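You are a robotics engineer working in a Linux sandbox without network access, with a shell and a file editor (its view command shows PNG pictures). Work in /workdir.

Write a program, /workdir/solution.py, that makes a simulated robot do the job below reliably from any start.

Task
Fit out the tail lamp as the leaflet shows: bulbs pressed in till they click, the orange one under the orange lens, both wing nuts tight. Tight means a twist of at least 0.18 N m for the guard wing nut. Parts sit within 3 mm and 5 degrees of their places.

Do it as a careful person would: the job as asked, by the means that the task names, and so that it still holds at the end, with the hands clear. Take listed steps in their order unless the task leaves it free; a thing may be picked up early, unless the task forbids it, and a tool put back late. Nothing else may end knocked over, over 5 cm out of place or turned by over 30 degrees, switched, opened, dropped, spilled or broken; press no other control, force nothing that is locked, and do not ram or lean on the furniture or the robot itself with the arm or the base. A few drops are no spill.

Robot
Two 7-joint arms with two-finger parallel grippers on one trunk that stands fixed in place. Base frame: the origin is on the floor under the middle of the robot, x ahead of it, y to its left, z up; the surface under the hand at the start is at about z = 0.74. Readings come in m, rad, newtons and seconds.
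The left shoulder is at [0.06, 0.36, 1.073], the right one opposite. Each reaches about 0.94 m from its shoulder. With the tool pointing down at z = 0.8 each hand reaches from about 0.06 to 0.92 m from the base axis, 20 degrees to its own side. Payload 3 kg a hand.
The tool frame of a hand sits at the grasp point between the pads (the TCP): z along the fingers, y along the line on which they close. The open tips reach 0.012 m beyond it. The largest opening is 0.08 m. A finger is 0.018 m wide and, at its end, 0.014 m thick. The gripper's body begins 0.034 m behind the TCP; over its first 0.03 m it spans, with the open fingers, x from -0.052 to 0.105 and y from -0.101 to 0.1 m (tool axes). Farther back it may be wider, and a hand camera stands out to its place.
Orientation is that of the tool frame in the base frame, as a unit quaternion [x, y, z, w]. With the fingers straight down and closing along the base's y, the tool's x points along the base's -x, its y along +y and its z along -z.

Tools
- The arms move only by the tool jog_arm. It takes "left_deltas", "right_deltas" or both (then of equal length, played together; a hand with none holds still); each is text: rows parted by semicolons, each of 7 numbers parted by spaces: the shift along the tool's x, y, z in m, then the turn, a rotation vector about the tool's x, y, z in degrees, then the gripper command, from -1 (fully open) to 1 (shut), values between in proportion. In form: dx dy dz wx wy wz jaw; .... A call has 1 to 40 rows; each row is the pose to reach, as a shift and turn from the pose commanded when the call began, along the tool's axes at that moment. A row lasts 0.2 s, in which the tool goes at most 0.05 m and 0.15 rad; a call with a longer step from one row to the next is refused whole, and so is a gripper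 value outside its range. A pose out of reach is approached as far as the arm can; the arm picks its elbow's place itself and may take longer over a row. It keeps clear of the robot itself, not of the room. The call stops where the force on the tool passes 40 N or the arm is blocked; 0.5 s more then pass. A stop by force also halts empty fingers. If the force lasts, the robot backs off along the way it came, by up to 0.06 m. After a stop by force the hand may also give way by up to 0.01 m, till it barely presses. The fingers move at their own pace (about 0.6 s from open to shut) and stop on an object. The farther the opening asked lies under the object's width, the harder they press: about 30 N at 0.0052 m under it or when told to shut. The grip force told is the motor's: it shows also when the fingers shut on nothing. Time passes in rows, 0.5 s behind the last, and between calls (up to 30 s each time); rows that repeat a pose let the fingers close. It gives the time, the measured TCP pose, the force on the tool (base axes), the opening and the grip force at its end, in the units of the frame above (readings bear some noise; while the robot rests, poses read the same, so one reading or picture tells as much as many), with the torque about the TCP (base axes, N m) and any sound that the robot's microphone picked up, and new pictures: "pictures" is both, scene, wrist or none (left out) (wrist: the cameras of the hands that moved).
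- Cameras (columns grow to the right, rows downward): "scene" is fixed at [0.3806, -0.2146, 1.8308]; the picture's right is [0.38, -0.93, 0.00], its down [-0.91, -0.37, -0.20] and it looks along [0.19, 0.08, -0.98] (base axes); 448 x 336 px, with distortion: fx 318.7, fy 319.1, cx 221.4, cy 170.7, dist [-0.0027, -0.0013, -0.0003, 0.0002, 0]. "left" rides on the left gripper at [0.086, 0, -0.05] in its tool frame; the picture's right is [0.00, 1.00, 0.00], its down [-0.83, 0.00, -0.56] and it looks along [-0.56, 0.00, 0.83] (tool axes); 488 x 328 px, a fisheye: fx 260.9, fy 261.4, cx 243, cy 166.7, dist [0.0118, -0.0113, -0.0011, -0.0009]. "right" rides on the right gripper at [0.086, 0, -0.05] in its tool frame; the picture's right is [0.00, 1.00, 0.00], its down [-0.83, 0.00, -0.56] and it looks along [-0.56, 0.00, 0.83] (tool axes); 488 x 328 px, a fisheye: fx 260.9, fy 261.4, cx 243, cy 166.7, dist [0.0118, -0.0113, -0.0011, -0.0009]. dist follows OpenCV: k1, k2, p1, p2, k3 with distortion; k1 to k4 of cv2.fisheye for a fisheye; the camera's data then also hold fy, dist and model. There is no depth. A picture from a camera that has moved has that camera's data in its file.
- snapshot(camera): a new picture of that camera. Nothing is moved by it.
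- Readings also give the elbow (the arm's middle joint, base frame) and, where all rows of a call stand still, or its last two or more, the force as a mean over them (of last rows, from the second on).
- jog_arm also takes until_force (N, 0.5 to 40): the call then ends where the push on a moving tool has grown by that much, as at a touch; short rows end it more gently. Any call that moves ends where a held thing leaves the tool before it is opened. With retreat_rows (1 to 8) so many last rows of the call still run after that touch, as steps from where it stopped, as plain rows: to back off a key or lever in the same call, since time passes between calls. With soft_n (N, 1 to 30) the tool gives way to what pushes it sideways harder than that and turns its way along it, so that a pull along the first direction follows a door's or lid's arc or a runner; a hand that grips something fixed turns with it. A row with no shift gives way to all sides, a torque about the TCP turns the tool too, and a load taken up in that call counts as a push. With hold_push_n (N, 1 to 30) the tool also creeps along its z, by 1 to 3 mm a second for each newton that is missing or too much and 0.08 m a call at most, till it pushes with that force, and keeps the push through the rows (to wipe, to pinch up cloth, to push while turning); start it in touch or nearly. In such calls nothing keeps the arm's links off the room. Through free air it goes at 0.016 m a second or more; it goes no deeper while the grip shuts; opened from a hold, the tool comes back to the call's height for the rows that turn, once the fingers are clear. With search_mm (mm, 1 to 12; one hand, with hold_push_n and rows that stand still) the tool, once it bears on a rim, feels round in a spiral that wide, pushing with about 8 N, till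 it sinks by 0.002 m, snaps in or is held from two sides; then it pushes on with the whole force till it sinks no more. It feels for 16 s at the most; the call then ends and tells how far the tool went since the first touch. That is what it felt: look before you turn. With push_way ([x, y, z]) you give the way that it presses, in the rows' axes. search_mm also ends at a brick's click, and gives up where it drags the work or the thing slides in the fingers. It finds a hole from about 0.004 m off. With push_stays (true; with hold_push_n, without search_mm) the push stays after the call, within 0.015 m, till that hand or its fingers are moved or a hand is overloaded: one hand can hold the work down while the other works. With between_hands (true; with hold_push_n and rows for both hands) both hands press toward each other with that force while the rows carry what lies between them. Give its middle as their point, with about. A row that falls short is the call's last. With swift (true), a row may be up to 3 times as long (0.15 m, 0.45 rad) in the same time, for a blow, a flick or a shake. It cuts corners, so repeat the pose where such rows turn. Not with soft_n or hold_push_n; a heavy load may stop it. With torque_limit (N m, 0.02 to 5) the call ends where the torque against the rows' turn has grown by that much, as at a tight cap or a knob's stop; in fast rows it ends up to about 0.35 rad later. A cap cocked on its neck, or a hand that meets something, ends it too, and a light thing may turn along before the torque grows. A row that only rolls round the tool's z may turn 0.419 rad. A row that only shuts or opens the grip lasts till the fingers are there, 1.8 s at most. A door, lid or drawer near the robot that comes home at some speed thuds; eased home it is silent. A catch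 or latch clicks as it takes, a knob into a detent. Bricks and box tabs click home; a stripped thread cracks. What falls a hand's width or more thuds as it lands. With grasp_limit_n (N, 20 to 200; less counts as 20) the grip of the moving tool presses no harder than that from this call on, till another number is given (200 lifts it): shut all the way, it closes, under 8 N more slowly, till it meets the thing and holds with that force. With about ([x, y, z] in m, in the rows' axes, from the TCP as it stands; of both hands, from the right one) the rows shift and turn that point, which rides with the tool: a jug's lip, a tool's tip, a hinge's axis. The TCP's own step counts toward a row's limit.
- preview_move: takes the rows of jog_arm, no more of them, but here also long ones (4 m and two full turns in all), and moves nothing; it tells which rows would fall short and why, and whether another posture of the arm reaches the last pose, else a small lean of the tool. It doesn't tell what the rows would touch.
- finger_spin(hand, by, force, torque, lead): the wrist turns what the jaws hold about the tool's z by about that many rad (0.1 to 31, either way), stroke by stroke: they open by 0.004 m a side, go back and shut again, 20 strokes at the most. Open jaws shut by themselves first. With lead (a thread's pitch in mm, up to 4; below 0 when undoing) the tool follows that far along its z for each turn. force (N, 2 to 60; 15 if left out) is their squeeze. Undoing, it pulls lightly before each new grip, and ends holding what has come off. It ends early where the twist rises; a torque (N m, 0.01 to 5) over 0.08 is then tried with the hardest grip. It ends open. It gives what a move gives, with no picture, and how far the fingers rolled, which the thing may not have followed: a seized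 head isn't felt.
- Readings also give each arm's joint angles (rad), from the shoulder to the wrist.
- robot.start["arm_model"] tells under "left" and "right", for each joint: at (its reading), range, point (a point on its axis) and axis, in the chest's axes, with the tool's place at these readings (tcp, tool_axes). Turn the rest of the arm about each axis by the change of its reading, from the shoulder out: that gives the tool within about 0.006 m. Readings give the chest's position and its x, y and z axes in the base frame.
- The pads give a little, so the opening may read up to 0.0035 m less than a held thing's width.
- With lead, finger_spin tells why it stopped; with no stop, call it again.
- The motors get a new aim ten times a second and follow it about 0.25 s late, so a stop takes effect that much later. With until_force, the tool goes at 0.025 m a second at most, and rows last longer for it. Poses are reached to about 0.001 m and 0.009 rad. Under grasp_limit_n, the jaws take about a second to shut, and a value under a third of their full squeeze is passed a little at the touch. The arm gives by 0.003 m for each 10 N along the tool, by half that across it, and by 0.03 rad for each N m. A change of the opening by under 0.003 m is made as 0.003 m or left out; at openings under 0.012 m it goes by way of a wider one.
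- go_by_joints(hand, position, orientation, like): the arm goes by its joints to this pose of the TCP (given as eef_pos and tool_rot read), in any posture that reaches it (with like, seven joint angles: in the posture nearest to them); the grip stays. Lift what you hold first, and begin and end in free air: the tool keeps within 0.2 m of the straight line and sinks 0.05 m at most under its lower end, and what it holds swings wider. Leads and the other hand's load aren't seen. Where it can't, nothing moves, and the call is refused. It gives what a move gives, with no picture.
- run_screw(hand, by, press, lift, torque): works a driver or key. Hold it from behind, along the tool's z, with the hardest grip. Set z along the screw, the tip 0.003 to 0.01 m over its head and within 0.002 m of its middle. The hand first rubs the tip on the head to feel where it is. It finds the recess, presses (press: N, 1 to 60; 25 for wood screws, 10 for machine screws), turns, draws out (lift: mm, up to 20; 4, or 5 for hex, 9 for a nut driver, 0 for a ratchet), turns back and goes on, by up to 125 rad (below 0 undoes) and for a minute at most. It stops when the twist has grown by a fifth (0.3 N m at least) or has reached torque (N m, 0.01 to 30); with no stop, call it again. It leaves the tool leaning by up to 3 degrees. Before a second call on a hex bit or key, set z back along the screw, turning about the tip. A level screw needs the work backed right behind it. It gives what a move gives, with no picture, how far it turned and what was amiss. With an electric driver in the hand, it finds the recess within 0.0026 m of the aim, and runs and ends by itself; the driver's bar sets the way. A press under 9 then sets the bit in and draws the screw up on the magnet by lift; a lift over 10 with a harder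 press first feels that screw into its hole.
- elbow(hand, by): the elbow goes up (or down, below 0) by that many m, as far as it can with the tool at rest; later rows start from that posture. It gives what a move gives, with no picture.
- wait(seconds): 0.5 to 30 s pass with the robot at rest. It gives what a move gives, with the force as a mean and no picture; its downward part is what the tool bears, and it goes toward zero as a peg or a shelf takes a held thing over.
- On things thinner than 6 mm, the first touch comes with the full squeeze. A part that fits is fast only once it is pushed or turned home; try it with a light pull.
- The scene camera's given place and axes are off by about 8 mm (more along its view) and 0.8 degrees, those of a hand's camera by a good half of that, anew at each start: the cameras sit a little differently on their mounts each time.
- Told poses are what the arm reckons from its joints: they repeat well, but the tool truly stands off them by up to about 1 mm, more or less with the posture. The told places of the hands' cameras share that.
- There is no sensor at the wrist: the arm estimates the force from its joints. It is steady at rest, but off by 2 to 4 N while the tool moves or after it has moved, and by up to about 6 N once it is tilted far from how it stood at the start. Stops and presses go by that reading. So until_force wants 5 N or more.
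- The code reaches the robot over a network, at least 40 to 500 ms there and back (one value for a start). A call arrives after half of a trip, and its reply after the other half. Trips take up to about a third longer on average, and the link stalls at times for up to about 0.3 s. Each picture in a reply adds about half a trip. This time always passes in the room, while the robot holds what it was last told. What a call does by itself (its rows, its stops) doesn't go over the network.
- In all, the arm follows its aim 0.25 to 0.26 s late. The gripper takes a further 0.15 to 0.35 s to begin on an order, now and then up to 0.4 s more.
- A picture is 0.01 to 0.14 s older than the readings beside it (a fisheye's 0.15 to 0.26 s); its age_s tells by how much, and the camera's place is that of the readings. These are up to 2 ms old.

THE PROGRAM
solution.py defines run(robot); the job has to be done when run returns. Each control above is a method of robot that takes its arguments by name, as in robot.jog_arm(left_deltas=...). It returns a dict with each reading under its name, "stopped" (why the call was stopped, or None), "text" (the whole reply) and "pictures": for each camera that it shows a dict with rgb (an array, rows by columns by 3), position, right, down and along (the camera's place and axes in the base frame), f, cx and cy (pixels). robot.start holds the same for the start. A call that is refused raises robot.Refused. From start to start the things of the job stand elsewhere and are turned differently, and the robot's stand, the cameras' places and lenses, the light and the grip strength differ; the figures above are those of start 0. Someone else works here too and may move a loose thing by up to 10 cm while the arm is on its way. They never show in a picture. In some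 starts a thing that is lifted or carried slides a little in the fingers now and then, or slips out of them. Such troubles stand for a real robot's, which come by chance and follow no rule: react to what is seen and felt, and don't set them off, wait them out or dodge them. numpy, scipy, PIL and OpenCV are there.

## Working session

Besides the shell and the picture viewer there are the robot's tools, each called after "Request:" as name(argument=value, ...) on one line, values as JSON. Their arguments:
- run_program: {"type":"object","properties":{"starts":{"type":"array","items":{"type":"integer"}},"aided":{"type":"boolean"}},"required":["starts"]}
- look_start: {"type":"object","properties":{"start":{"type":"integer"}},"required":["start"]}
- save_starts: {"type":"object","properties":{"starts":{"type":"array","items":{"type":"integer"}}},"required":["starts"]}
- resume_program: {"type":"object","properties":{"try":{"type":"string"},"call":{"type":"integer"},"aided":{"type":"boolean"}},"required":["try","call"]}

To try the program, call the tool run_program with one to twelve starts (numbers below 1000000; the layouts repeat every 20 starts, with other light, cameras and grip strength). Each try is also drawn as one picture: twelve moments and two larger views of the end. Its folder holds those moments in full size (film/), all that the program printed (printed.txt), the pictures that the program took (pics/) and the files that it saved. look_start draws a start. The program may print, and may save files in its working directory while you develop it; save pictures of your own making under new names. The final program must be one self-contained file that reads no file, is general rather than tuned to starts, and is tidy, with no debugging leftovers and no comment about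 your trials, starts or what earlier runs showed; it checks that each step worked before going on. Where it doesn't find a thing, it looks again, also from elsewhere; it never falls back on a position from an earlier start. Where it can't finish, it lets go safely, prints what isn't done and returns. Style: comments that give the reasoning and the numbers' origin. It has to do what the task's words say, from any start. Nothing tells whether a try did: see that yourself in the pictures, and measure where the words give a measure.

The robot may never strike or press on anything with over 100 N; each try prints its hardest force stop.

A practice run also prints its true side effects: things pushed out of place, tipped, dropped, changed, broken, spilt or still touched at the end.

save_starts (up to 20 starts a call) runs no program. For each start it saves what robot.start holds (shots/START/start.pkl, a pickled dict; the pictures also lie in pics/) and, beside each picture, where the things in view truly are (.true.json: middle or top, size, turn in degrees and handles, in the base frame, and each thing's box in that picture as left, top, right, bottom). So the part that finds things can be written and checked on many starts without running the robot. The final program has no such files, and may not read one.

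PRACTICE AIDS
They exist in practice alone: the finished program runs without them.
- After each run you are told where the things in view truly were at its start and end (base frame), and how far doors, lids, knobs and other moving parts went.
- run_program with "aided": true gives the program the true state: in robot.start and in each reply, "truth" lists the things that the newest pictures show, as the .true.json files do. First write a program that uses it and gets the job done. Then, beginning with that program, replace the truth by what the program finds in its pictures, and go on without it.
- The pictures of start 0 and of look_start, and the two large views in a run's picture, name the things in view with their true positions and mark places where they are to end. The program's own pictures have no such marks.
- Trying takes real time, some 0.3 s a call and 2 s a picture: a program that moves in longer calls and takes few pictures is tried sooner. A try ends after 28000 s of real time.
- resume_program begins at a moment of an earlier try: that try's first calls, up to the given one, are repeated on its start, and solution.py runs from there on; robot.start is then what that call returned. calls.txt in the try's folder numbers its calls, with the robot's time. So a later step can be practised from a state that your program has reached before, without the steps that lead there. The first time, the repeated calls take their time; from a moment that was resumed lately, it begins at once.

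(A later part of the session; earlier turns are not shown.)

View /workdir/v/m.png

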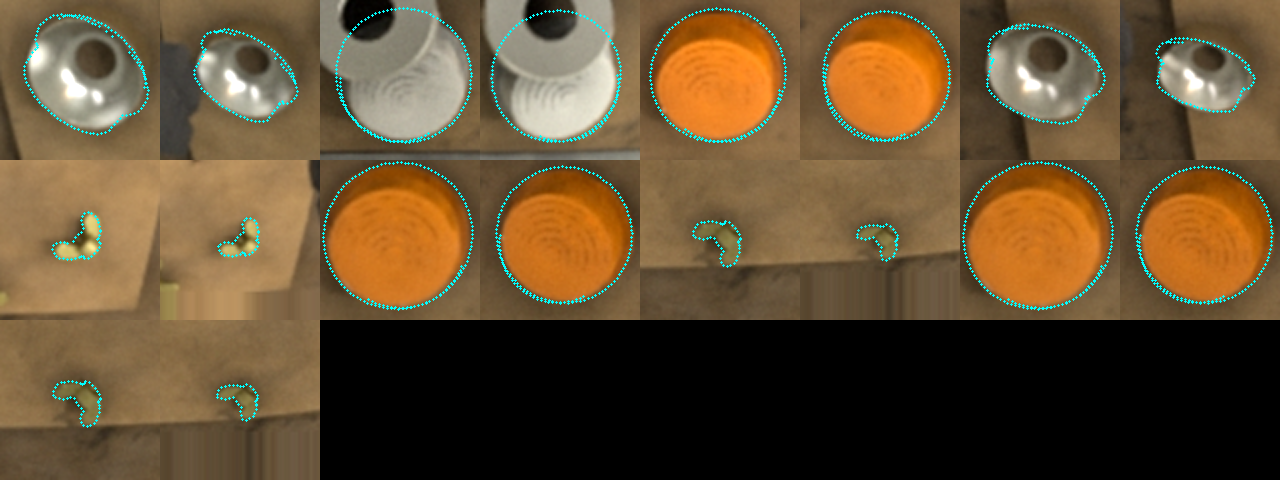

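```bash
cd /workdir && wc -l src/*.py && cat src/a_base.py src/ba_view.py
```

```text
  138 src/a_base.py
  106 src/ba_view.py
  240 src/bb_parts.py
  249 src/c_hand.py
   93 src/d_lamp.py
  179 src/e_bench.py
  147 src/f_grasps.py
  261 src/g_worker.py
  327 src/h_steps.py
   13 src/z_run.py
 1753 total
"""Fit out the tail lamp in the leaflet's order: bulbs, reflector bowls, lenses, guard, wing nuts."""
from contextlib import suppress
from copy import copy
from dataclasses import dataclass
from functools import cached_property, lru_cache
from itertools import chain, product

import cv2
import numpy as np
from scipy.optimize import least_squares
from scipy.spatial.transform import Rotation

# ------------------------------------------------------------------------------------------------
# Geometry. Lengths are in metres and angles in degrees.
# ------------------------------------------------------------------------------------------------

MM = 0.001
X, Y, Z = np.eye(3)
DOWN = np.diag([-1.0, 1.0, -1.0])  # fingers straight down, camera on the robot's side


def unit(v):
    return np.asarray(v, float) / max(np.linalg.norm(v), 1e-12)


def turn(axis, degrees):
    return Rotation.from_rotvec(np.radians(degrees) * unit(axis)).as_matrix()


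def way(degrees):
    """The level direction with this bearing."""
    return turn(Z, degrees)[:, 0]


def bearing(v):
    return np.degrees(np.arctan2(v[1], v[0]))


def angle_between(a, b):
    return np.degrees(np.arccos(np.clip(unit(a) @ unit(b), -1, 1)))


def wrap(degrees, period=360):
    return (degrees + period / 2) % period - period / 2


def frame(x, z):
    """The axes whose z is as given and whose x lies nearest to the one given."""
    z = unit(z)
    x = unit(x - z * (x @ z))
    return np.column_stack([x, np.cross(z, x), z])


def tool(yaw, lean=0.0, toward=0.0):
    """DOWN turned by yaw, then leant so that the fingers point that far toward a bearing."""
    return turn(way(toward - 90), lean) @ turn(Z, yaw) @ DOWN


def level_distance(a, b):
    return np.hypot(a[0] - b[0], a[1] - b[1])


def across(v, line):
    """How far v reaches square to the line."""
    return np.linalg.norm(np.cross(v, unit(line)))


def at_height(point, z):
    return np.array([point[0], point[1], z])


@dataclass(eq=False)
class Block:
    """A box whose edges along its own z are rounded; fully rounded, it is a cylinder."""
    centre: np.ndarray
    axes: np.ndarray
    half: np.ndarray
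    rounding: float = 0.0

    def placed(self, origin, axes):
        return Block(origin + axes @ self.centre, axes @ self.axes, self.half, self.rounding)

    def grown(self, margin):
        return Block(self.centre, self.axes, self.half + margin, self.rounding)

    def distance(self, points):
        """From the points to the block; below 0 inside it."""
        q = np.abs((points - self.centre) @ self.axes) - self.half
        x, y = q[..., 0] + self.rounding, q[..., 1] + self.rounding
        side = np.hypot(np.maximum(x, 0), np.maximum(y, 0)) + np.minimum(np.maximum(x, y), 0) - self.rounding
        end = q[..., 2]
        return np.hypot(np.maximum(side, 0), np.maximum(end, 0)) + np.minimum(np.maximum(side, end), 0)

    def crossed(self, origin, rays):
        """Which of the rays (3 by n) from the origin meet the box."""
        start = (origin - self.centre) @ self.axes
        rate = 1 / (self.axes.T.astype(np.float32) @ rays + 1e-12)
        middle = rate * -start[:, None].astype(np.float32)
        spread = np.abs(rate) * self.half[:, None].astype(np.float32)
        return np.maximum((middle - spread).max(0), 0) < (middle + spread).min(0)

    def skin(self, step):
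        """Points all over the surface, about a step apart."""
        lines = [np.linspace(-h, h, int(np.ceil(2 * h / step)) + 1) for h in self.half]
        local = np.stack(np.meshgrid(*lines), -1).reshape(-1, 3)
        local = local[np.isclose(np.abs(local), self.half).any(1)]
        core = np.clip(local[:, :2], self.rounding - self.half[:2], self.half[:2] - self.rounding)
        out = local[:, :2] - core
        local[:, :2] = core + out * np.minimum(1, self.rounding / (np.hypot(*out.T) + 1e-12))[:, None]
        return self.centre + local @ self.axes.T


def block(xs, ys, zs, rounding=0):
    """A block from its bounds in mm."""
    bounds = np.array([xs, ys, zs]) * MM
    return Block(bounds.mean(1), np.eye(3), np.ptp(bounds, axis=1) / 2, rounding * MM)


def distances(points, blocks, cap):
    """From each point to the nearest block, up to the cap."""
    flat = points.reshape(-1, 3)
    nearest = np.full(len(flat), cap)
    for b in blocks:
        bound, near = np.abs(b.axes) @ b.half + cap, np.arange(len(flat))
        for axis in (2, 1, 0):
            near = near[np.abs(flat[near, axis] - b.centre[axis]) < bound[axis]]
        nearest[near] = np.minimum(nearest[near], b.distance(flat[near]))
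    return nearest.reshape(points.shape[:-1])


class Trouble(Exception):
    """One attempt at a step went wrong; the step looks again and may be tried anew."""


class Refusal(Trouble):
    """The robot would not make a move, and stands as before."""


# ------------------------------------------------------------------------------------------------
# Pictures
# ------------------------------------------------------------------------------------------------

CAMERA_AT = np.array([0.086, 0.0, -0.05])  # place and line of sight of a hand camera, tool axes
CAMERA_ALONG = np.array([-0.5625, 0.0, 0.8268])


class View:
    """A fisheye picture of a hand's camera, with that camera's calibration applied."""

    def __init__(self, picture, mount, dark_grey, bias):
        self.rgb = picture["rgb"].astype(np.float32)
        self.focal = np.array([picture["f"], picture["fy"]])
        self.centre = np.array([picture["cx"], picture["cy"]])
        self.bend = np.append(picture["dist"][::-1], 1.0)
        self.told_place = picture["position"] - bias
        told = np.column_stack([picture["right"], picture["down"], picture["along"]])
        self.told_axes = Rotation.from_matrix(told).as_matrix()
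        self.hidden = np.zeros(self.rgb.shape[:2], np.uint8)  # 1 where something else is in the way
        self.calibrate(mount, dark_grey)

    def calibrate(self, mount, dark_grey):
        """`mount` corrects the camera's told place (shift, turn); `dark_grey` is the housing's colour."""
        self.place = self.told_place + self.told_axes @ mount[:3]
        self.axes = self.told_axes @ Rotation.from_rotvec(mount[3:]).as_matrix()
        self.dark_grey, self.maps = dark_grey, {}

    def pixels(self, points):
        q = (np.asarray(points) - self.place) @ self.axes
        off_axis = np.hypot(q[..., 0], q[..., 1]) + 1e-12
        theta = np.arctan2(off_axis, q[..., 2])
        bent = theta * np.polyval(self.bend, np.minimum(theta * theta, 1.7))
        return q[..., :2] * (bent / off_axis)[..., None] * self.focal + self.centre

    def sample(self, image, points):
        """The image's values at a 2-D array of points in space; 0 outside the picture."""
        return lookup(image, self.pixels(points))

    @cached_property
    def rays(self):
        """The line of sight of every pixel in the camera's axes, 3 by n."""
        rows, columns = np.indices(self.hidden.shape).reshape(2, -1)
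        m = (np.column_stack([columns, rows]) - self.centre) / self.focal
        theta = bent = np.hypot(*m.T) + 1e-12
        for _ in range(3):
            theta = bent / np.polyval(self.bend, theta * theta)
        return np.vstack([m.T * np.sin(theta) / bent, np.cos(theta)]).astype(np.float32)

    def without(self, blocks):
        """The same picture, with all that lies in line with these blocks hidden."""
        rays, view = self.rays, copy(self)
        view.hidden = self.hidden.copy()
        for b in blocks:
            in_view = b.placed(-self.place @ self.axes, self.axes.T)
            view.hidden |= in_view.crossed(np.zeros(3), rays).reshape(view.hidden.shape)
        return view

    def unlikeness(self, colour):
        """How far each pixel is from a colour: about 0 on the part, over 2 on the wood round it.

        Colours are log ratios, with the housing as 0. In `warm` (red over blue) grey things lie
        within 0.1 of 0, the table at 0.2 to 0.45, the board near 0.5 and orange plastic over 1.
        """
        if colour not in self.maps:
            smooth = cv2.GaussianBlur(self.rgb, (0, 0), 0.6)
            r, g, b = np.log(smooth / self.dark_grey + 0.06).astype(np.float32).transpose(2, 0, 1)
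            warm = r - b
            grey = excess(warm, 0.04, 0.1) + excess(0.55, b, 0.2)
            orange = excess(1.25, warm, 0.28) + excess(r - g, 0.62, 0.1) + excess(0.9, r, 0.3)
            glint = excess(230, smooth.min(2), 20)  # burnt out, so without a colour
            self.maps[colour] = np.minimum(6, {
                "not wood": excess(warm, 0.04, 0.1),
                "grey": grey,
                "white": excess(warm, 0.04, 0.1) + excess(0.75, b, 0.2),
                "orange": orange,
                "orange and grey": cv2.morphologyEx(np.minimum(grey, orange), cv2.MORPH_OPEN, np.ones((3, 3))),
                "mirror": excess(warm, 0.08, 0.1) + excess(0.4, b, 0.4),
                "red": excess(0.9, r - g, 0.2),
                "brass": np.minimum(excess(0.35, (g - b) - 2 * (r - g), 0.12), glint),
            }[colour])
        return self.maps[colour]

    def likeness(self, colour):
        """+1 where a pixel has this colour, -1 where it hasn't, 0 where the view is blocked."""
        return np.clip(1.4 - self.unlikeness(colour), -1, 1) * (self.hidden == 0)


def excess(value, bound, scale):
    return np.maximum(value - bound, 0) / scale


def lookup(image, pixels):
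    if pixels.size == 0:
        return np.zeros(pixels.shape[:-1], image.dtype)
    pixels = pixels.astype(np.float32)
    return cv2.remap(image, pixels[..., 0], pixels[..., 1], cv2.INTER_LINEAR)


def grid(centre, half_x, half_y, step):
    """A level lattice of points: rows run along x and columns along y."""
    gx, gy = np.meshgrid(np.arange(-half_x, half_x + 1e-9, step),
                         np.arange(-half_y, half_y + 1e-9, step), indexing="ij")
    return np.stack([gx, gy, 0 * gx], -1) + centre
```

```bash
cd /workdir && cat src/bb_parts.py src/c_hand.py
```

```text
# ------------------------------------------------------------------------------------------------
# The parts' shapes (in mm, measured from pictures and with the fingers), and their fit to pictures
# ------------------------------------------------------------------------------------------------

SOCKET_YS = (0.126, 0.042, -0.042, -0.126)  # along the lamp, from its left end
STUD_Y = 0.177


def turned(*rings, y=0):
    """The corners of a round body, from (radius, height) pairs."""
    circle = np.exp(2j * np.pi * np.arange(32) / 32)
    return np.array([(r * c.real, y + r * c.imag, z) for r, z in rings for c in circle]) * MM


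def box(xs, ys, zs):
    return np.array(list(product(xs, ys, zs)), float) * MM


def wing(side):
    edge = ((6, -8.5), (11.7, -4.5), (16, 2.3), (15.2, 7.3), (12.6, 9.5), (8, 6.8), (5.1, 0))
    return np.array([(side * x, y, z) for x, z in edge for y in (-1.5, 1.5)]) * MM


def bar(xs, half_length, zs):
    """A long box in pieces, since a fisheye bends its edges."""
    ys = np.linspace(-half_length, half_length, 9)
    return [(box(xs, pair, zs), 1) for pair in zip(ys, ys[1:])]


def slab(half_width, half_length, rounding, zs):
    """A long box with rounded corners."""
    x, y, rings = half_width - rounding, half_length - rounding, [(rounding, z) for z in zs]
    ends = [np.vstack([turned(*rings, y=end) + side * MM * X for side in (-x, x)]) for end in (-y, y)]
    return bar((-half_width, half_width), y, zs) + [(corners, 1) for corners in ends]


def guard_pieces():
    holes = [(turned((29.3, -18), y=y / MM), 0) for y in SOCKET_YS]
    return slab(40, 188, 12, (-19, -17)) + holes + bar((-7, 7), 140, (13, 19))


@dataclass(eq=False)
class Kind:
    """A kind of part. Its frame has its origin in its middle and z up as it sits in the lamp."""
    name: str
    count: int
    colour: str  # of its outline
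    mark: str  # the colour that tells it from other kinds
    pieces: list  # convex bodies, as (corners, 1), and holes through those before, as (corners, 0)
    blocks: list  # what the hands must keep clear of
    rests: list  # how it can lie: (axes, height of its middle over the surface)
    yaws: range  # the turns at which it is looked for
    jolts: list  # turns in its own frame that lead from one likely wrong fit to the right one
    least_fill: float = -0.1  # see Part.filled
    grip: float = 25  # N


def bulb_kind(name, count, colour, mark, least_fill):
    glass = turned((7.5, -7), (9.8, -3), (10, 0), (10, 14), (8.9, 18.5), (5.2, 22), (0, 23))
    pieces = [(box((-7.5, 7.5), (-1.7, 1.7), (-23, -12)), 1), (turned((10, -12.5), (10, -7)), 1), (glass, 1)]
    blocks = [block((-10, 10), (-10, 10), (-12.5, 22), 10), block((-7, 7), (-7, 7), (-23, -12), 7)]
    jolts = [turn(X, 180), turn(Z, 60), turn(Z, -60), turn(X, 180) @ turn(Z, 90), turn(X, 25), turn(X, -25)]
    return Kind(name, count, colour, mark, pieces, blocks, [(turn(Y, 90), 0.010)], range(0, 360, 20), jolts, least_fill)


def round_kind(name, count, colour, pieces, blocks, height):
    jolts = [turn(way(b), 16) for b in range(0, 360, 90)]
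    return Kind(name, count, colour, colour, pieces, blocks, [(np.eye(3), height)], range(1), jolts)


def lens_kind(colour, count):
    pieces = [(turned((28.5, -15.5), (28.5, -9), (26, 11.5), (14, 14.6), (0, 15.5)), 1),
              (turned((33, -10), (33, -8)), 1)]
    blocks = [block((-28.5, 28.5), (-28.5, 28.5), (-15.5, 15.5), 28.5), block((-33, 33), (-33, 33), (-10, -8), 33)]
    return round_kind(f"{colour} lens", count, colour, pieces, blocks, 0.0155)


CLEAR_BULB = bulb_kind("clear bulb", 3, "grey", "grey", -0.1)
ORANGE_BULB = bulb_kind("orange bulb", 1, "orange and grey", "orange", -0.5)
ORANGE_LENS, RED_LENS, WHITE_LENS = lens_kind("orange", 1), lens_kind("red", 2), lens_kind("white", 1)
# A bowl's outer wall mirrors the wood, so only its mouth and the hole in its floor show.
BOWL = round_kind("bowl", 4, "mirror", [(turned((29, 11)), 1), (turned((11.5, -9)), 0)],
                  [block((-29, 29), (-29, 29), (-11, 11), 29)], 0.011)
GUARD = Kind("guard", 1, "grey", "grey", guard_pieces(),
             [block((-40, 40), (-188, 188), (-19, -17), 12), block((-7, 7), (-140, 140), (-17, 19))],
             [(np.eye(3), 0.019)], range(-90, 90, 3), [], grip=60)
# A nut lies on its body and one wing tip, rolled by 18 degrees, or on both tips, or stands on its base.
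NUT = Kind("wing nut", 2, "brass", "brass", [(turned((6.9, -9.5), (6.9, 0)), 1), (wing(1), 1), (wing(-1), 1)],
           [block((-7, 7), (-7, 7), (-9.5, 0), 7), block((-16, 16), (-1.5, 1.5), (-5, 9.5))],
           [(turn(X, 90) @ turn(Z, roll), 0.007) for roll in (-18, 18)]
           + [(turn(X, 120), 0.006), (np.eye(3), 0.0095)], range(0, 360, 20),
           [turn(Z, 36), turn(Z, -36), turn(X, 45), turn(X, -45), turn(Y, 45), turn(Y, -45), turn(X, 90),
            turn(X, -90), turn(Z, 90)])
# The housing on its label plate; the frame's origin is in its top.
LAMP_BODY = Kind("lamp", 1, "not wood", "not wood", slab(42, 190, 14, (-36, 0)) + bar((-56, 50), 194, (-38, -33)),
                 [], [], range(1), [])
BULBS, LENSES = (ORANGE_BULB, CLEAR_BULB), (ORANGE_LENS, RED_LENS, WHITE_LENS)
KINDS = (RED_LENS, ORANGE_LENS, GUARD, WHITE_LENS, BOWL, ORANGE_BULB, CLEAR_BULB, NUT)  # the plainest first


@dataclass(eq=False)
class Part:
    kind: Kind
    centre: np.ndarray
    axes: np.ndarray
    match: float = 0.0  # how well the pictures bear out its outline, 0 to 1

    def at(self, local):
        return self.centre + np.asarray(local) @ self.axes.T

    def placed(self, origin, axes):
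        return Part(self.kind, origin + axes @ self.centre, axes @ self.axes, self.match)

    def within(self, origin, axes):
        """The same part, told in another frame."""
        return self.placed(-origin @ axes, axes.T)

    @property
    def blocks(self):
        return [b.placed(self.centre, self.axes) for b in self.kind.blocks]

    @property
    def corners(self):
        return self.at(np.vstack([corners for corners, _ in self.kind.pieces]))

    @property
    def hull(self):
        """The corners of the whole part; those of a bowl leave out its wall."""
        return self.at(turned((29, -11), (29, 11))) if self.kind is BOWL else self.corners

    @property
    def skin(self):
        return np.vstack([b.skin(0.004) for b in self.blocks])

    @property
    def tilt(self):
        return angle_between(self.axes[:, 2], Z)

    def draw(self, shape, to_pixels):
        canvas = np.zeros(shape, np.uint8)
        for corners, solid in self.kind.pieces:
            hull = cv2.convexHull(np.round(to_pixels(self.at(corners)) * 16).astype(np.int32))
            cv2.fillConvexPoly(canvas, hull, solid, shift=4)
        return canvas

    def silhouette(self, view):
        return self.draw(view.hidden.shape, view.pixels)

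    def outline(self, view):
        """Points on the part's outline as this view sees it, with their outward normals in the picture."""
        points, normals = [], []
        for corners, solid in self.kind.pieces:
            corners = self.at(corners)
            uv = view.pixels(corners)
            ring = cv2.convexHull(uv.astype(np.float32), returnPoints=False)[:, 0]
            ring = np.append(ring, ring[0])
            sides = np.diff(uv[ring], axis=0)
            lengths = np.linalg.norm(sides, axis=1) + 1e-9
            along = np.append(0, np.cumsum(lengths))
            where = np.interp(np.arange(0, along[-1] - 1e-6, 2), along, np.arange(len(ring)))
            side, share = where.astype(int), (where % 1)[:, None]
            points.append(corners[ring[side]] * (1 - share) + corners[ring[side + 1]] * share)
            normals.append((sides / lengths[:, None])[side, ::-1] * [1, -1] * (1 if solid else -1))
        points, normals = np.concatenate(points), np.concatenate(normals)
        across = view.pixels(points)[:, None] + normals[:, None] * np.array([[-1.5], [2.5]])
        inside, outside = lookup(self.silhouette(view).astype(np.float32), across).T
        keep = (inside > 0.5) & (outside < 0.5)
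        return points[keep], normals[keep]

    def edges(self, view, reach):
        """The visible outline points, their normals, and where along these the picture's edge lies.

        Gives that distance in pixels and the edge's strength from 0 to 1.
        """
        points, normals = self.outline(view)
        steps = np.arange(-reach - 2, reach + 2.01, 0.25)
        across = view.pixels(points)[:, None] + normals[:, None] * steps[:, None]
        seen = lookup(1 - view.hidden, across[:, np.abs(steps) <= 2]).all(1)
        if not seen.any():
            return points[seen], normals[seen], np.zeros(0), np.zeros(0)
        profile = cv2.GaussianBlur(lookup(view.unlikeness(self.kind.colour), across[seen]), (0, 1), 2.0)
        rise = (profile[:, 12:-4] - profile[:, 4:-12]) * (1 - 0.3 * (steps[8:-8] / reach) ** 2)
        return points[seen], normals[seen], steps[8 + rise.argmax(1)], np.clip(rise.max(1) / 1.5 - 0.2, 0, 1)

    def visible(self, view):
        """The share of the part that lies in the picture and is not hidden."""
        return view.sample(1 - view.hidden, self.corners[None]).mean()

    def agreement(self, views):
        """The share of the visible outline that lies on an edge of the part's colour."""
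        miss, strength = np.hstack([self.edges(view, 4)[2:] for view in views])
        return np.sum(np.exp(-((miss - 0.3) / 1.6) ** 2) * (strength > 0.25)) / max(len(miss), 20)

    def filled(self, views):
        """+1 if the colour that marks its kind fills the part's silhouette, -1 if there is none of it."""
        values = np.concatenate([view.likeness(self.kind.mark)[self.silhouette(view) > view.hidden] for view in views])
        return values.sum() / max(len(values), 1)


def refine(part, views, slack=(0.02, 0.02, 0.02, 30, 30, 30), frame_axes=np.eye(3)):
    """Shifts and turns the part till its outline lies on the edges of its colour in all views.

    `slack` is how far it may be off along and about the frame's axes (m, degrees). One more unknown,
    an even swelling of the outline, keeps blur from being mistaken for nearness.
    """
    stiff = np.diag(np.r_[slack[:3], np.radians(slack[3:]), 0.1] ** -2.0)
    so_far = np.zeros(7)
    size = np.ptp(views[0].pixels(part.at(part.kind.pieces[-1][0])), axis=0).max()
    for reach in np.geomspace(np.clip(size / 7, 5, 16), 2, 7).round().tolist() + [2]:
        rows, misses, weights = [], [], []
        for view in views:
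            points, normals, miss, strength = part.edges(view, reach)
            nudges = [np.broadcast_to(a, points.shape) for a in frame_axes.T]
            nudges += [np.cross(a, points - part.centre) for a in frame_axes.T]
            motion = (view.pixels(points + 1e-5 * np.array(nudges)) - view.pixels(points)) / 1e-5
            rows.append(np.column_stack([*(motion * normals).sum(2), np.ones(len(points))]))
            misses.append(miss - so_far[6])
            weights.append(strength / (1 + (misses[-1] / (0.4 * reach)) ** 2))
        rows, misses, weights = np.concatenate(rows), np.concatenate(misses), np.concatenate(weights)
        step = np.linalg.solve(rows.T * weights @ rows + stiff, rows.T * weights @ misses - stiff @ so_far)
        so_far += step
        spin = Rotation.from_rotvec(frame_axes @ step[3:6]).as_matrix()
        part = Part(part.kind, part.centre + frame_axes @ step[:3], spin @ part.axes)
    part.match = part.agreement(views)
    return part


def settle(part, views):
    """Refines from the given pose, and from poses that are easily mistaken for the one found."""
    slack = (0.02, 0.02, 0.02, 30, 30, 30) if len(views) > 1 else (0.02, 0.02, 0.001, 5, 5, 30)
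    best = refine(part, views, slack)
    bulk = (part.corners.mean(0) - part.centre) @ part.axes
    for jolt in part.kind.jolts:
        if best.match < 0.85:
            axes = best.axes @ jolt
            other = refine(Part(part.kind, best.at(bulk) - axes @ bulk, axes), views, slack)
            best = other if other.match > best.match else best
    return best


# ------------------------------------------------------------------------------------------------
# Arms
# ------------------------------------------------------------------------------------------------

# The hand's shape in its tool frame: the gripper's body, a bracket, the camera and the wrist.
BODY_BLOCKS = [block((-20, 20), (-102, 102), (-110, -34)), block((-52, -20), (-16, 16), (-80, -45)),
               block((20, 112), (-13, 13), (-85, -50)), block((-48, 48), (-48, 48), (-160, -110), 48),
               block((-62, 62), (-62, 62), (-260, -160), 62)]
FINGERTIP = 0.012  # beyond the TCP


def finger_blocks(opening):
    """Both fingers in the tool frame; each slants outward from its pad up to the body."""
    w = opening / MM / 2
    return [block((-x, x), (side * (w + inner), side * (w + outer)), zs) for side in (1, -1)
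            for x, inner, outer, zs in ((9, 0, 14, (-8, 12)), (10, 3, 20, (-17, -8)), (11, 6, 27, (-34, -17)))]


def sighting(point, distance, axes):
    """The pose with these axes that has the point in the middle of the hand's picture."""
    return point - axes @ (CAMERA_AT + CAMERA_ALONG * distance), axes


class Hand:
    """One arm with its gripper and camera. A pose is (TCP, tool axes) in the base frame."""

    def __init__(self, robot, readings, name):
        self.robot, self.readings, self.name = robot, readings, name
        self.side = 1 if name == "left" else -1
        self.chest = np.array(readings["chest position"])
        self.model = {key: np.array(value) for key, value in readings["arm_model"][name].items()}
        self.shoulder = self.chest + self.model["point"][0]
        self.opening = self.width  # the opening last asked for
        self.held = None  # the part in the fingers, told in the tool frame
        self.heard = ""  # the sounds during this hand's moves
        # Set by calibration: the camera's seat and colour cast, and what this arm tells too much.
        self.mount, self.dark_grey, self.bias = np.zeros(6), np.ones(3), np.zeros(3)
        self.midline = 0.0  # the lamp's y; the hands rest 0.41 m to either side of it

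    def read(self, key):
        return self.readings[f"{self.name}_{key}"]

    @property
    def tcp(self):
        return self.read("eef_pos") - self.bias

    @property
    def axes(self):
        return Rotation.from_quat(self.read("tool_rot")).as_matrix()

    @property
    def width(self):
        return self.read("gripper_width")

    @property
    def blocks(self):
        return [b.placed(self.tcp, self.axes) for b in finger_blocks(self.width) + BODY_BLOCKS]

    def outward(self, point):
        return bearing(point - self.shoulder)

    def easy_yaw(self, point):
        """The yaw at which the last joint stands in the middle of its range of 328 degrees."""
        return self.outward(point) - 45 * self.side

    def lean_and_yaw(self, point, axes):
        """Splits an orientation; the yaw is unwrapped so that no turn runs through the joint's stop."""
        hinge = np.cross(-Z, axes[:, 2])
        lean = unit(hinge) * np.arctan2(np.linalg.norm(hinge), -axes[2, 2])
        yaw = bearing(Rotation.from_rotvec(-lean).as_matrix() @ axes @ DOWN[:, 0])
        easy = self.easy_yaw(point)
        return lean, easy + wrap(yaw - easy)

    def wring(self, point, axes):
        """How far the last joint stands from the middle of its range in this pose."""
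        return abs(self.lean_and_yaw(point, axes)[1] - self.easy_yaw(point))

    def within_reach(self, point, axes):
        """A quick test, from the arm's model.

        The wrist lies 0.21 m behind the TCP and 0.088 m off the tool's axis. Upper arm and forearm
        are 0.327 and 0.393 m long, and the forearm's own axis dips 12 degrees more. Fingers that point
        farther outward than that axis would make the wrist flip over. Far across the midline, the
        resting arm is in the way.
        """
        back = point - 0.21 * axes[:, 2] - self.shoulder
        wrist = back - 0.088 * unit(back - axes[:, 2] * (back @ axes[:, 2]))
        span = np.linalg.norm(wrist)
        if not 0.2 < span < 0.711 or self.side * (self.midline - point[1]) > 0.16:
            return False
        dip = np.degrees(np.arccos((span ** 2 + 0.393 ** 2 - 0.327 ** 2) / (2 * span * 0.393))) + 12
        lean = np.degrees(np.arctan2(axes[:, 2] @ way(bearing(wrist)), -axes[2, 2]))
        return lean < angle_between(wrist, -Z) - dip + 5 and self.wring(point, axes) + angle_between(axes[:, 2], -Z) < 154

    def pose_at(self, joints):
        """The pose at these joint angles (rad), by the robot's own model of the arm."""
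        model = self.model
        point, axes = model["tcp"], model["tool_axes"].T
        spins = Rotation.from_rotvec(model["axis"] * (joints - model["at"])[:, None]).as_matrix()
        for pivot, spin in zip(model["point"][::-1], spins[::-1]):
            point, axes = pivot + spin @ (point - pivot), spin @ axes
        return self.chest + point - self.bias, axes

    def posture(self, pose):
        """The joint angles for this pose, with the elbow straight up or nearly so; None if there are none."""
        point, axes = pose

        def misses(joints, upright):
            at, turned_to = self.pose_at(joints)
            return np.r_[at - point, 0.1 * (turned_to - axes).ravel(), upright * joints[2]]

        outward, (low, high) = self.outward(point), self.model["range"].T
        yaw = self.lean_and_yaw(point, axes)[1]
        guess = np.radians([-self.side * outward, 20, 0, 115, 0, 45, self.side * (yaw - outward)])
        joints = np.clip(guess, low + 0.1, high - 0.1)
        for upright in (0.05, 0.002):
            fit = least_squares(misses, joints, bounds=(low + 0.05, high - 0.05), ftol=1e-4, args=(upright,))
            joints = fit.x
            if np.abs(fit.fun[:-1]).max() < MM and abs(joints[2]) < 0.5:
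                return joints
        return None

    def swing_to(self, pose, joints, halvings=2):
        """Goes by the joints: straight moves alone let the elbow drift, till it meets the wall.

        Where the robot finds no way, it is given the same way in halves.
        """
        point, axes = pose
        try:
            stopped = self.call(self.robot.go_by_joints, hand=self.name, position=(point + self.bias).tolist(),
                                orientation=Rotation.from_matrix(axes).as_quat().tolist(), like=joints.tolist())
        except Refusal:
            if not halvings:
                raise
            midway = (self.read("joint angles") + joints) / 2
            self.swing_to(self.pose_at(midway), midway, halvings - 1)
            return self.swing_to(pose, joints, halvings - 1)
        if stopped:
            raise Trouble(f"the {self.name} hand did not get where it was sent ({stopped})")

    def steps(self, poses, stride=0.045, swing=8.0):
        """Cuts the way through the poses into rows of at most this stride and swing."""
        rows, (p0, r0) = [], (self.tcp, self.axes)
        for p1, r1 in poses:
            (lean0, yaw0), (lean1, yaw1) = self.lean_and_yaw(p0, r0), self.lean_and_yaw(p1, r1)
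            angle = np.degrees(np.linalg.norm(lean1 - lean0)) + abs(yaw1 - yaw0)
            count = int(max(1, np.ceil(np.linalg.norm(p1 - p0) / stride), np.ceil(angle / swing)))
            for f in np.arange(1, count + 1) / count:
                lean = Rotation.from_rotvec(lean0 + f * (lean1 - lean0)).as_matrix()
                rows.append((p0 + f * (p1 - p0), lean @ tool(yaw0 + f * (yaw1 - yaw0))))
            p0, r0 = p1, r1
        return rows

    def deltas(self, rows):
        p0, r0 = self.tcp, self.axes
        jaw = np.clip(1 - self.opening / 0.04, -1, 1)
        numbers = [[*(r0.T @ (p - p0)), *Rotation.from_matrix(r0.T @ r).as_rotvec(degrees=True), jaw]
                   for p, r in rows]
        return {f"{self.name}_deltas": ";".join(" ".join(f"{v:.5f}" for v in row) for row in numbers)}

    def call(self, control, **arguments):
        """One call; tells why it was stopped ('' if it wasn't)."""
        width = self.width
        try:
            reply = control(**arguments)
        except self.robot.Refused as refusal:
            raise Refusal(f"a move was refused: {refusal}")
        self.readings.clear()
        self.readings.update(reply)
        self.heard += str(reply.get("heard") or "")
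        stopped = reply["stopped"] or ""
        if self.held and ("left the tool" in stopped or self.width < 0.4 * width):
            name, self.held = self.held.kind.name, None
            raise Trouble(f"the {name} slipped out of the {self.name} hand")
        return stopped

    def play(self, rows, **options):
        for first in range(0, len(rows), 40):
            stopped = self.call(self.robot.jog_arm, **self.deltas(rows[first:first + 40]), **options)
            if stopped:
                return stopped
        return ""

    def move(self, *poses, stride=0.045):
        """Goes through free air. Each pose is told twice, so that the arm doesn't cut the corner."""
        stopped = self.play(self.steps([pose for pose in poses for _ in range(2)], stride))
        if not stopped and np.linalg.norm(self.tcp - poses[-1][0]) > 0.004:
            stopped = self.play(self.steps(poses[-1:] * 2, stride))  # a load had bent the arm at the start
        if stopped or np.linalg.norm(self.tcp - poses[-1][0]) > 0.008:
            raise Trouble(f"the {self.name} hand did not get where it was sent ({stopped or 'out of reach'})")

    def shift(self, by, stride=0.02):
        self.move((self.tcp + by, self.axes), stride=stride)

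    def roll(self, point, axes, degrees, swing=22.0, **options):
        """From this pose, turns about the tool's z alone, which may go faster than other turns."""
        angles = np.linspace(0, degrees, int(np.ceil(abs(degrees) / swing)) + 1)[1:]
        rows = self.steps([(point, axes)], 0.007) + [(point, axes @ turn(Z, angle)) for angle in angles]
        return self.play(rows, **options)

    def home_in(self, pose):
        """The joints stick a little, so the arm lands up to a millimetre off; it is sent again if so."""
        for _ in range(4):
            if np.linalg.norm(self.tcp - pose[0]) < 0.6 * MM:
                return
            self.play(self.steps([pose, pose]))

    def feel(self, pose, force=8, slowly=0.006):
        """Goes toward the pose till it touches; tells how far short it stopped.

        A stop takes effect 0.25 s late, so the last stretch goes at 7 mm/s, where that adds 6 N.
        """
        point, axes = pose
        rows = self.steps([(point + unit(self.tcp - point) * slowly, axes)], 0.004)
        rows += [(point + unit(self.tcp - point) * left, axes) for left in np.arange(0, slowly - 0.5 * MM, 1.4 * MM)[::-1]]
        self.play(rows, until_force=force)
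        return np.linalg.norm(self.tcp - point)

    def press(self):
        """Presses down till something snaps or the robot's limit of 40 N is near, and eases off again.

        The arm gives by 0.3 mm for each newton, so each step adds 7 N at most.
        """
        start, asked = self.tcp[2], 0.0
        while asked < 0.02 and "snap" not in self.heard and self.read("contact_force")[2] < 34:
            if self.play([(self.tcp - 2 * MM * Z, self.axes)]):
                return
            asked += 2 * MM
        self.play([(at_height(self.tcp, 2 * self.tcp[2] - start + asked), self.axes)])

    def stand(self, rows=1, **options):
        """Rows that don't move, for the grip or for the robot's own ways of pressing."""
        row = f"0 0 0 0 0 0 {np.clip(1 - self.opening / 0.04, -1, 1):.4f}"
        return self.call(self.robot.jog_arm, **{f"{self.name}_deltas": ";".join([row] * rows)}, **options)

    def shut(self, force):
        self.opening = 0.0
        self.stand(grasp_limit_n=force)

    def open(self, opening):
        self.held, self.opening = None, opening
        self.stand()

    def look(self):
        """A new picture, with the hand's own fingers and body masked."""
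        view = View(self.robot.snapshot(camera=self.name)["pictures"][self.name], self.mount, self.dark_grey, self.bias)
        return view.without([b.grown(2 * MM) for b in self.blocks[:7]])
```

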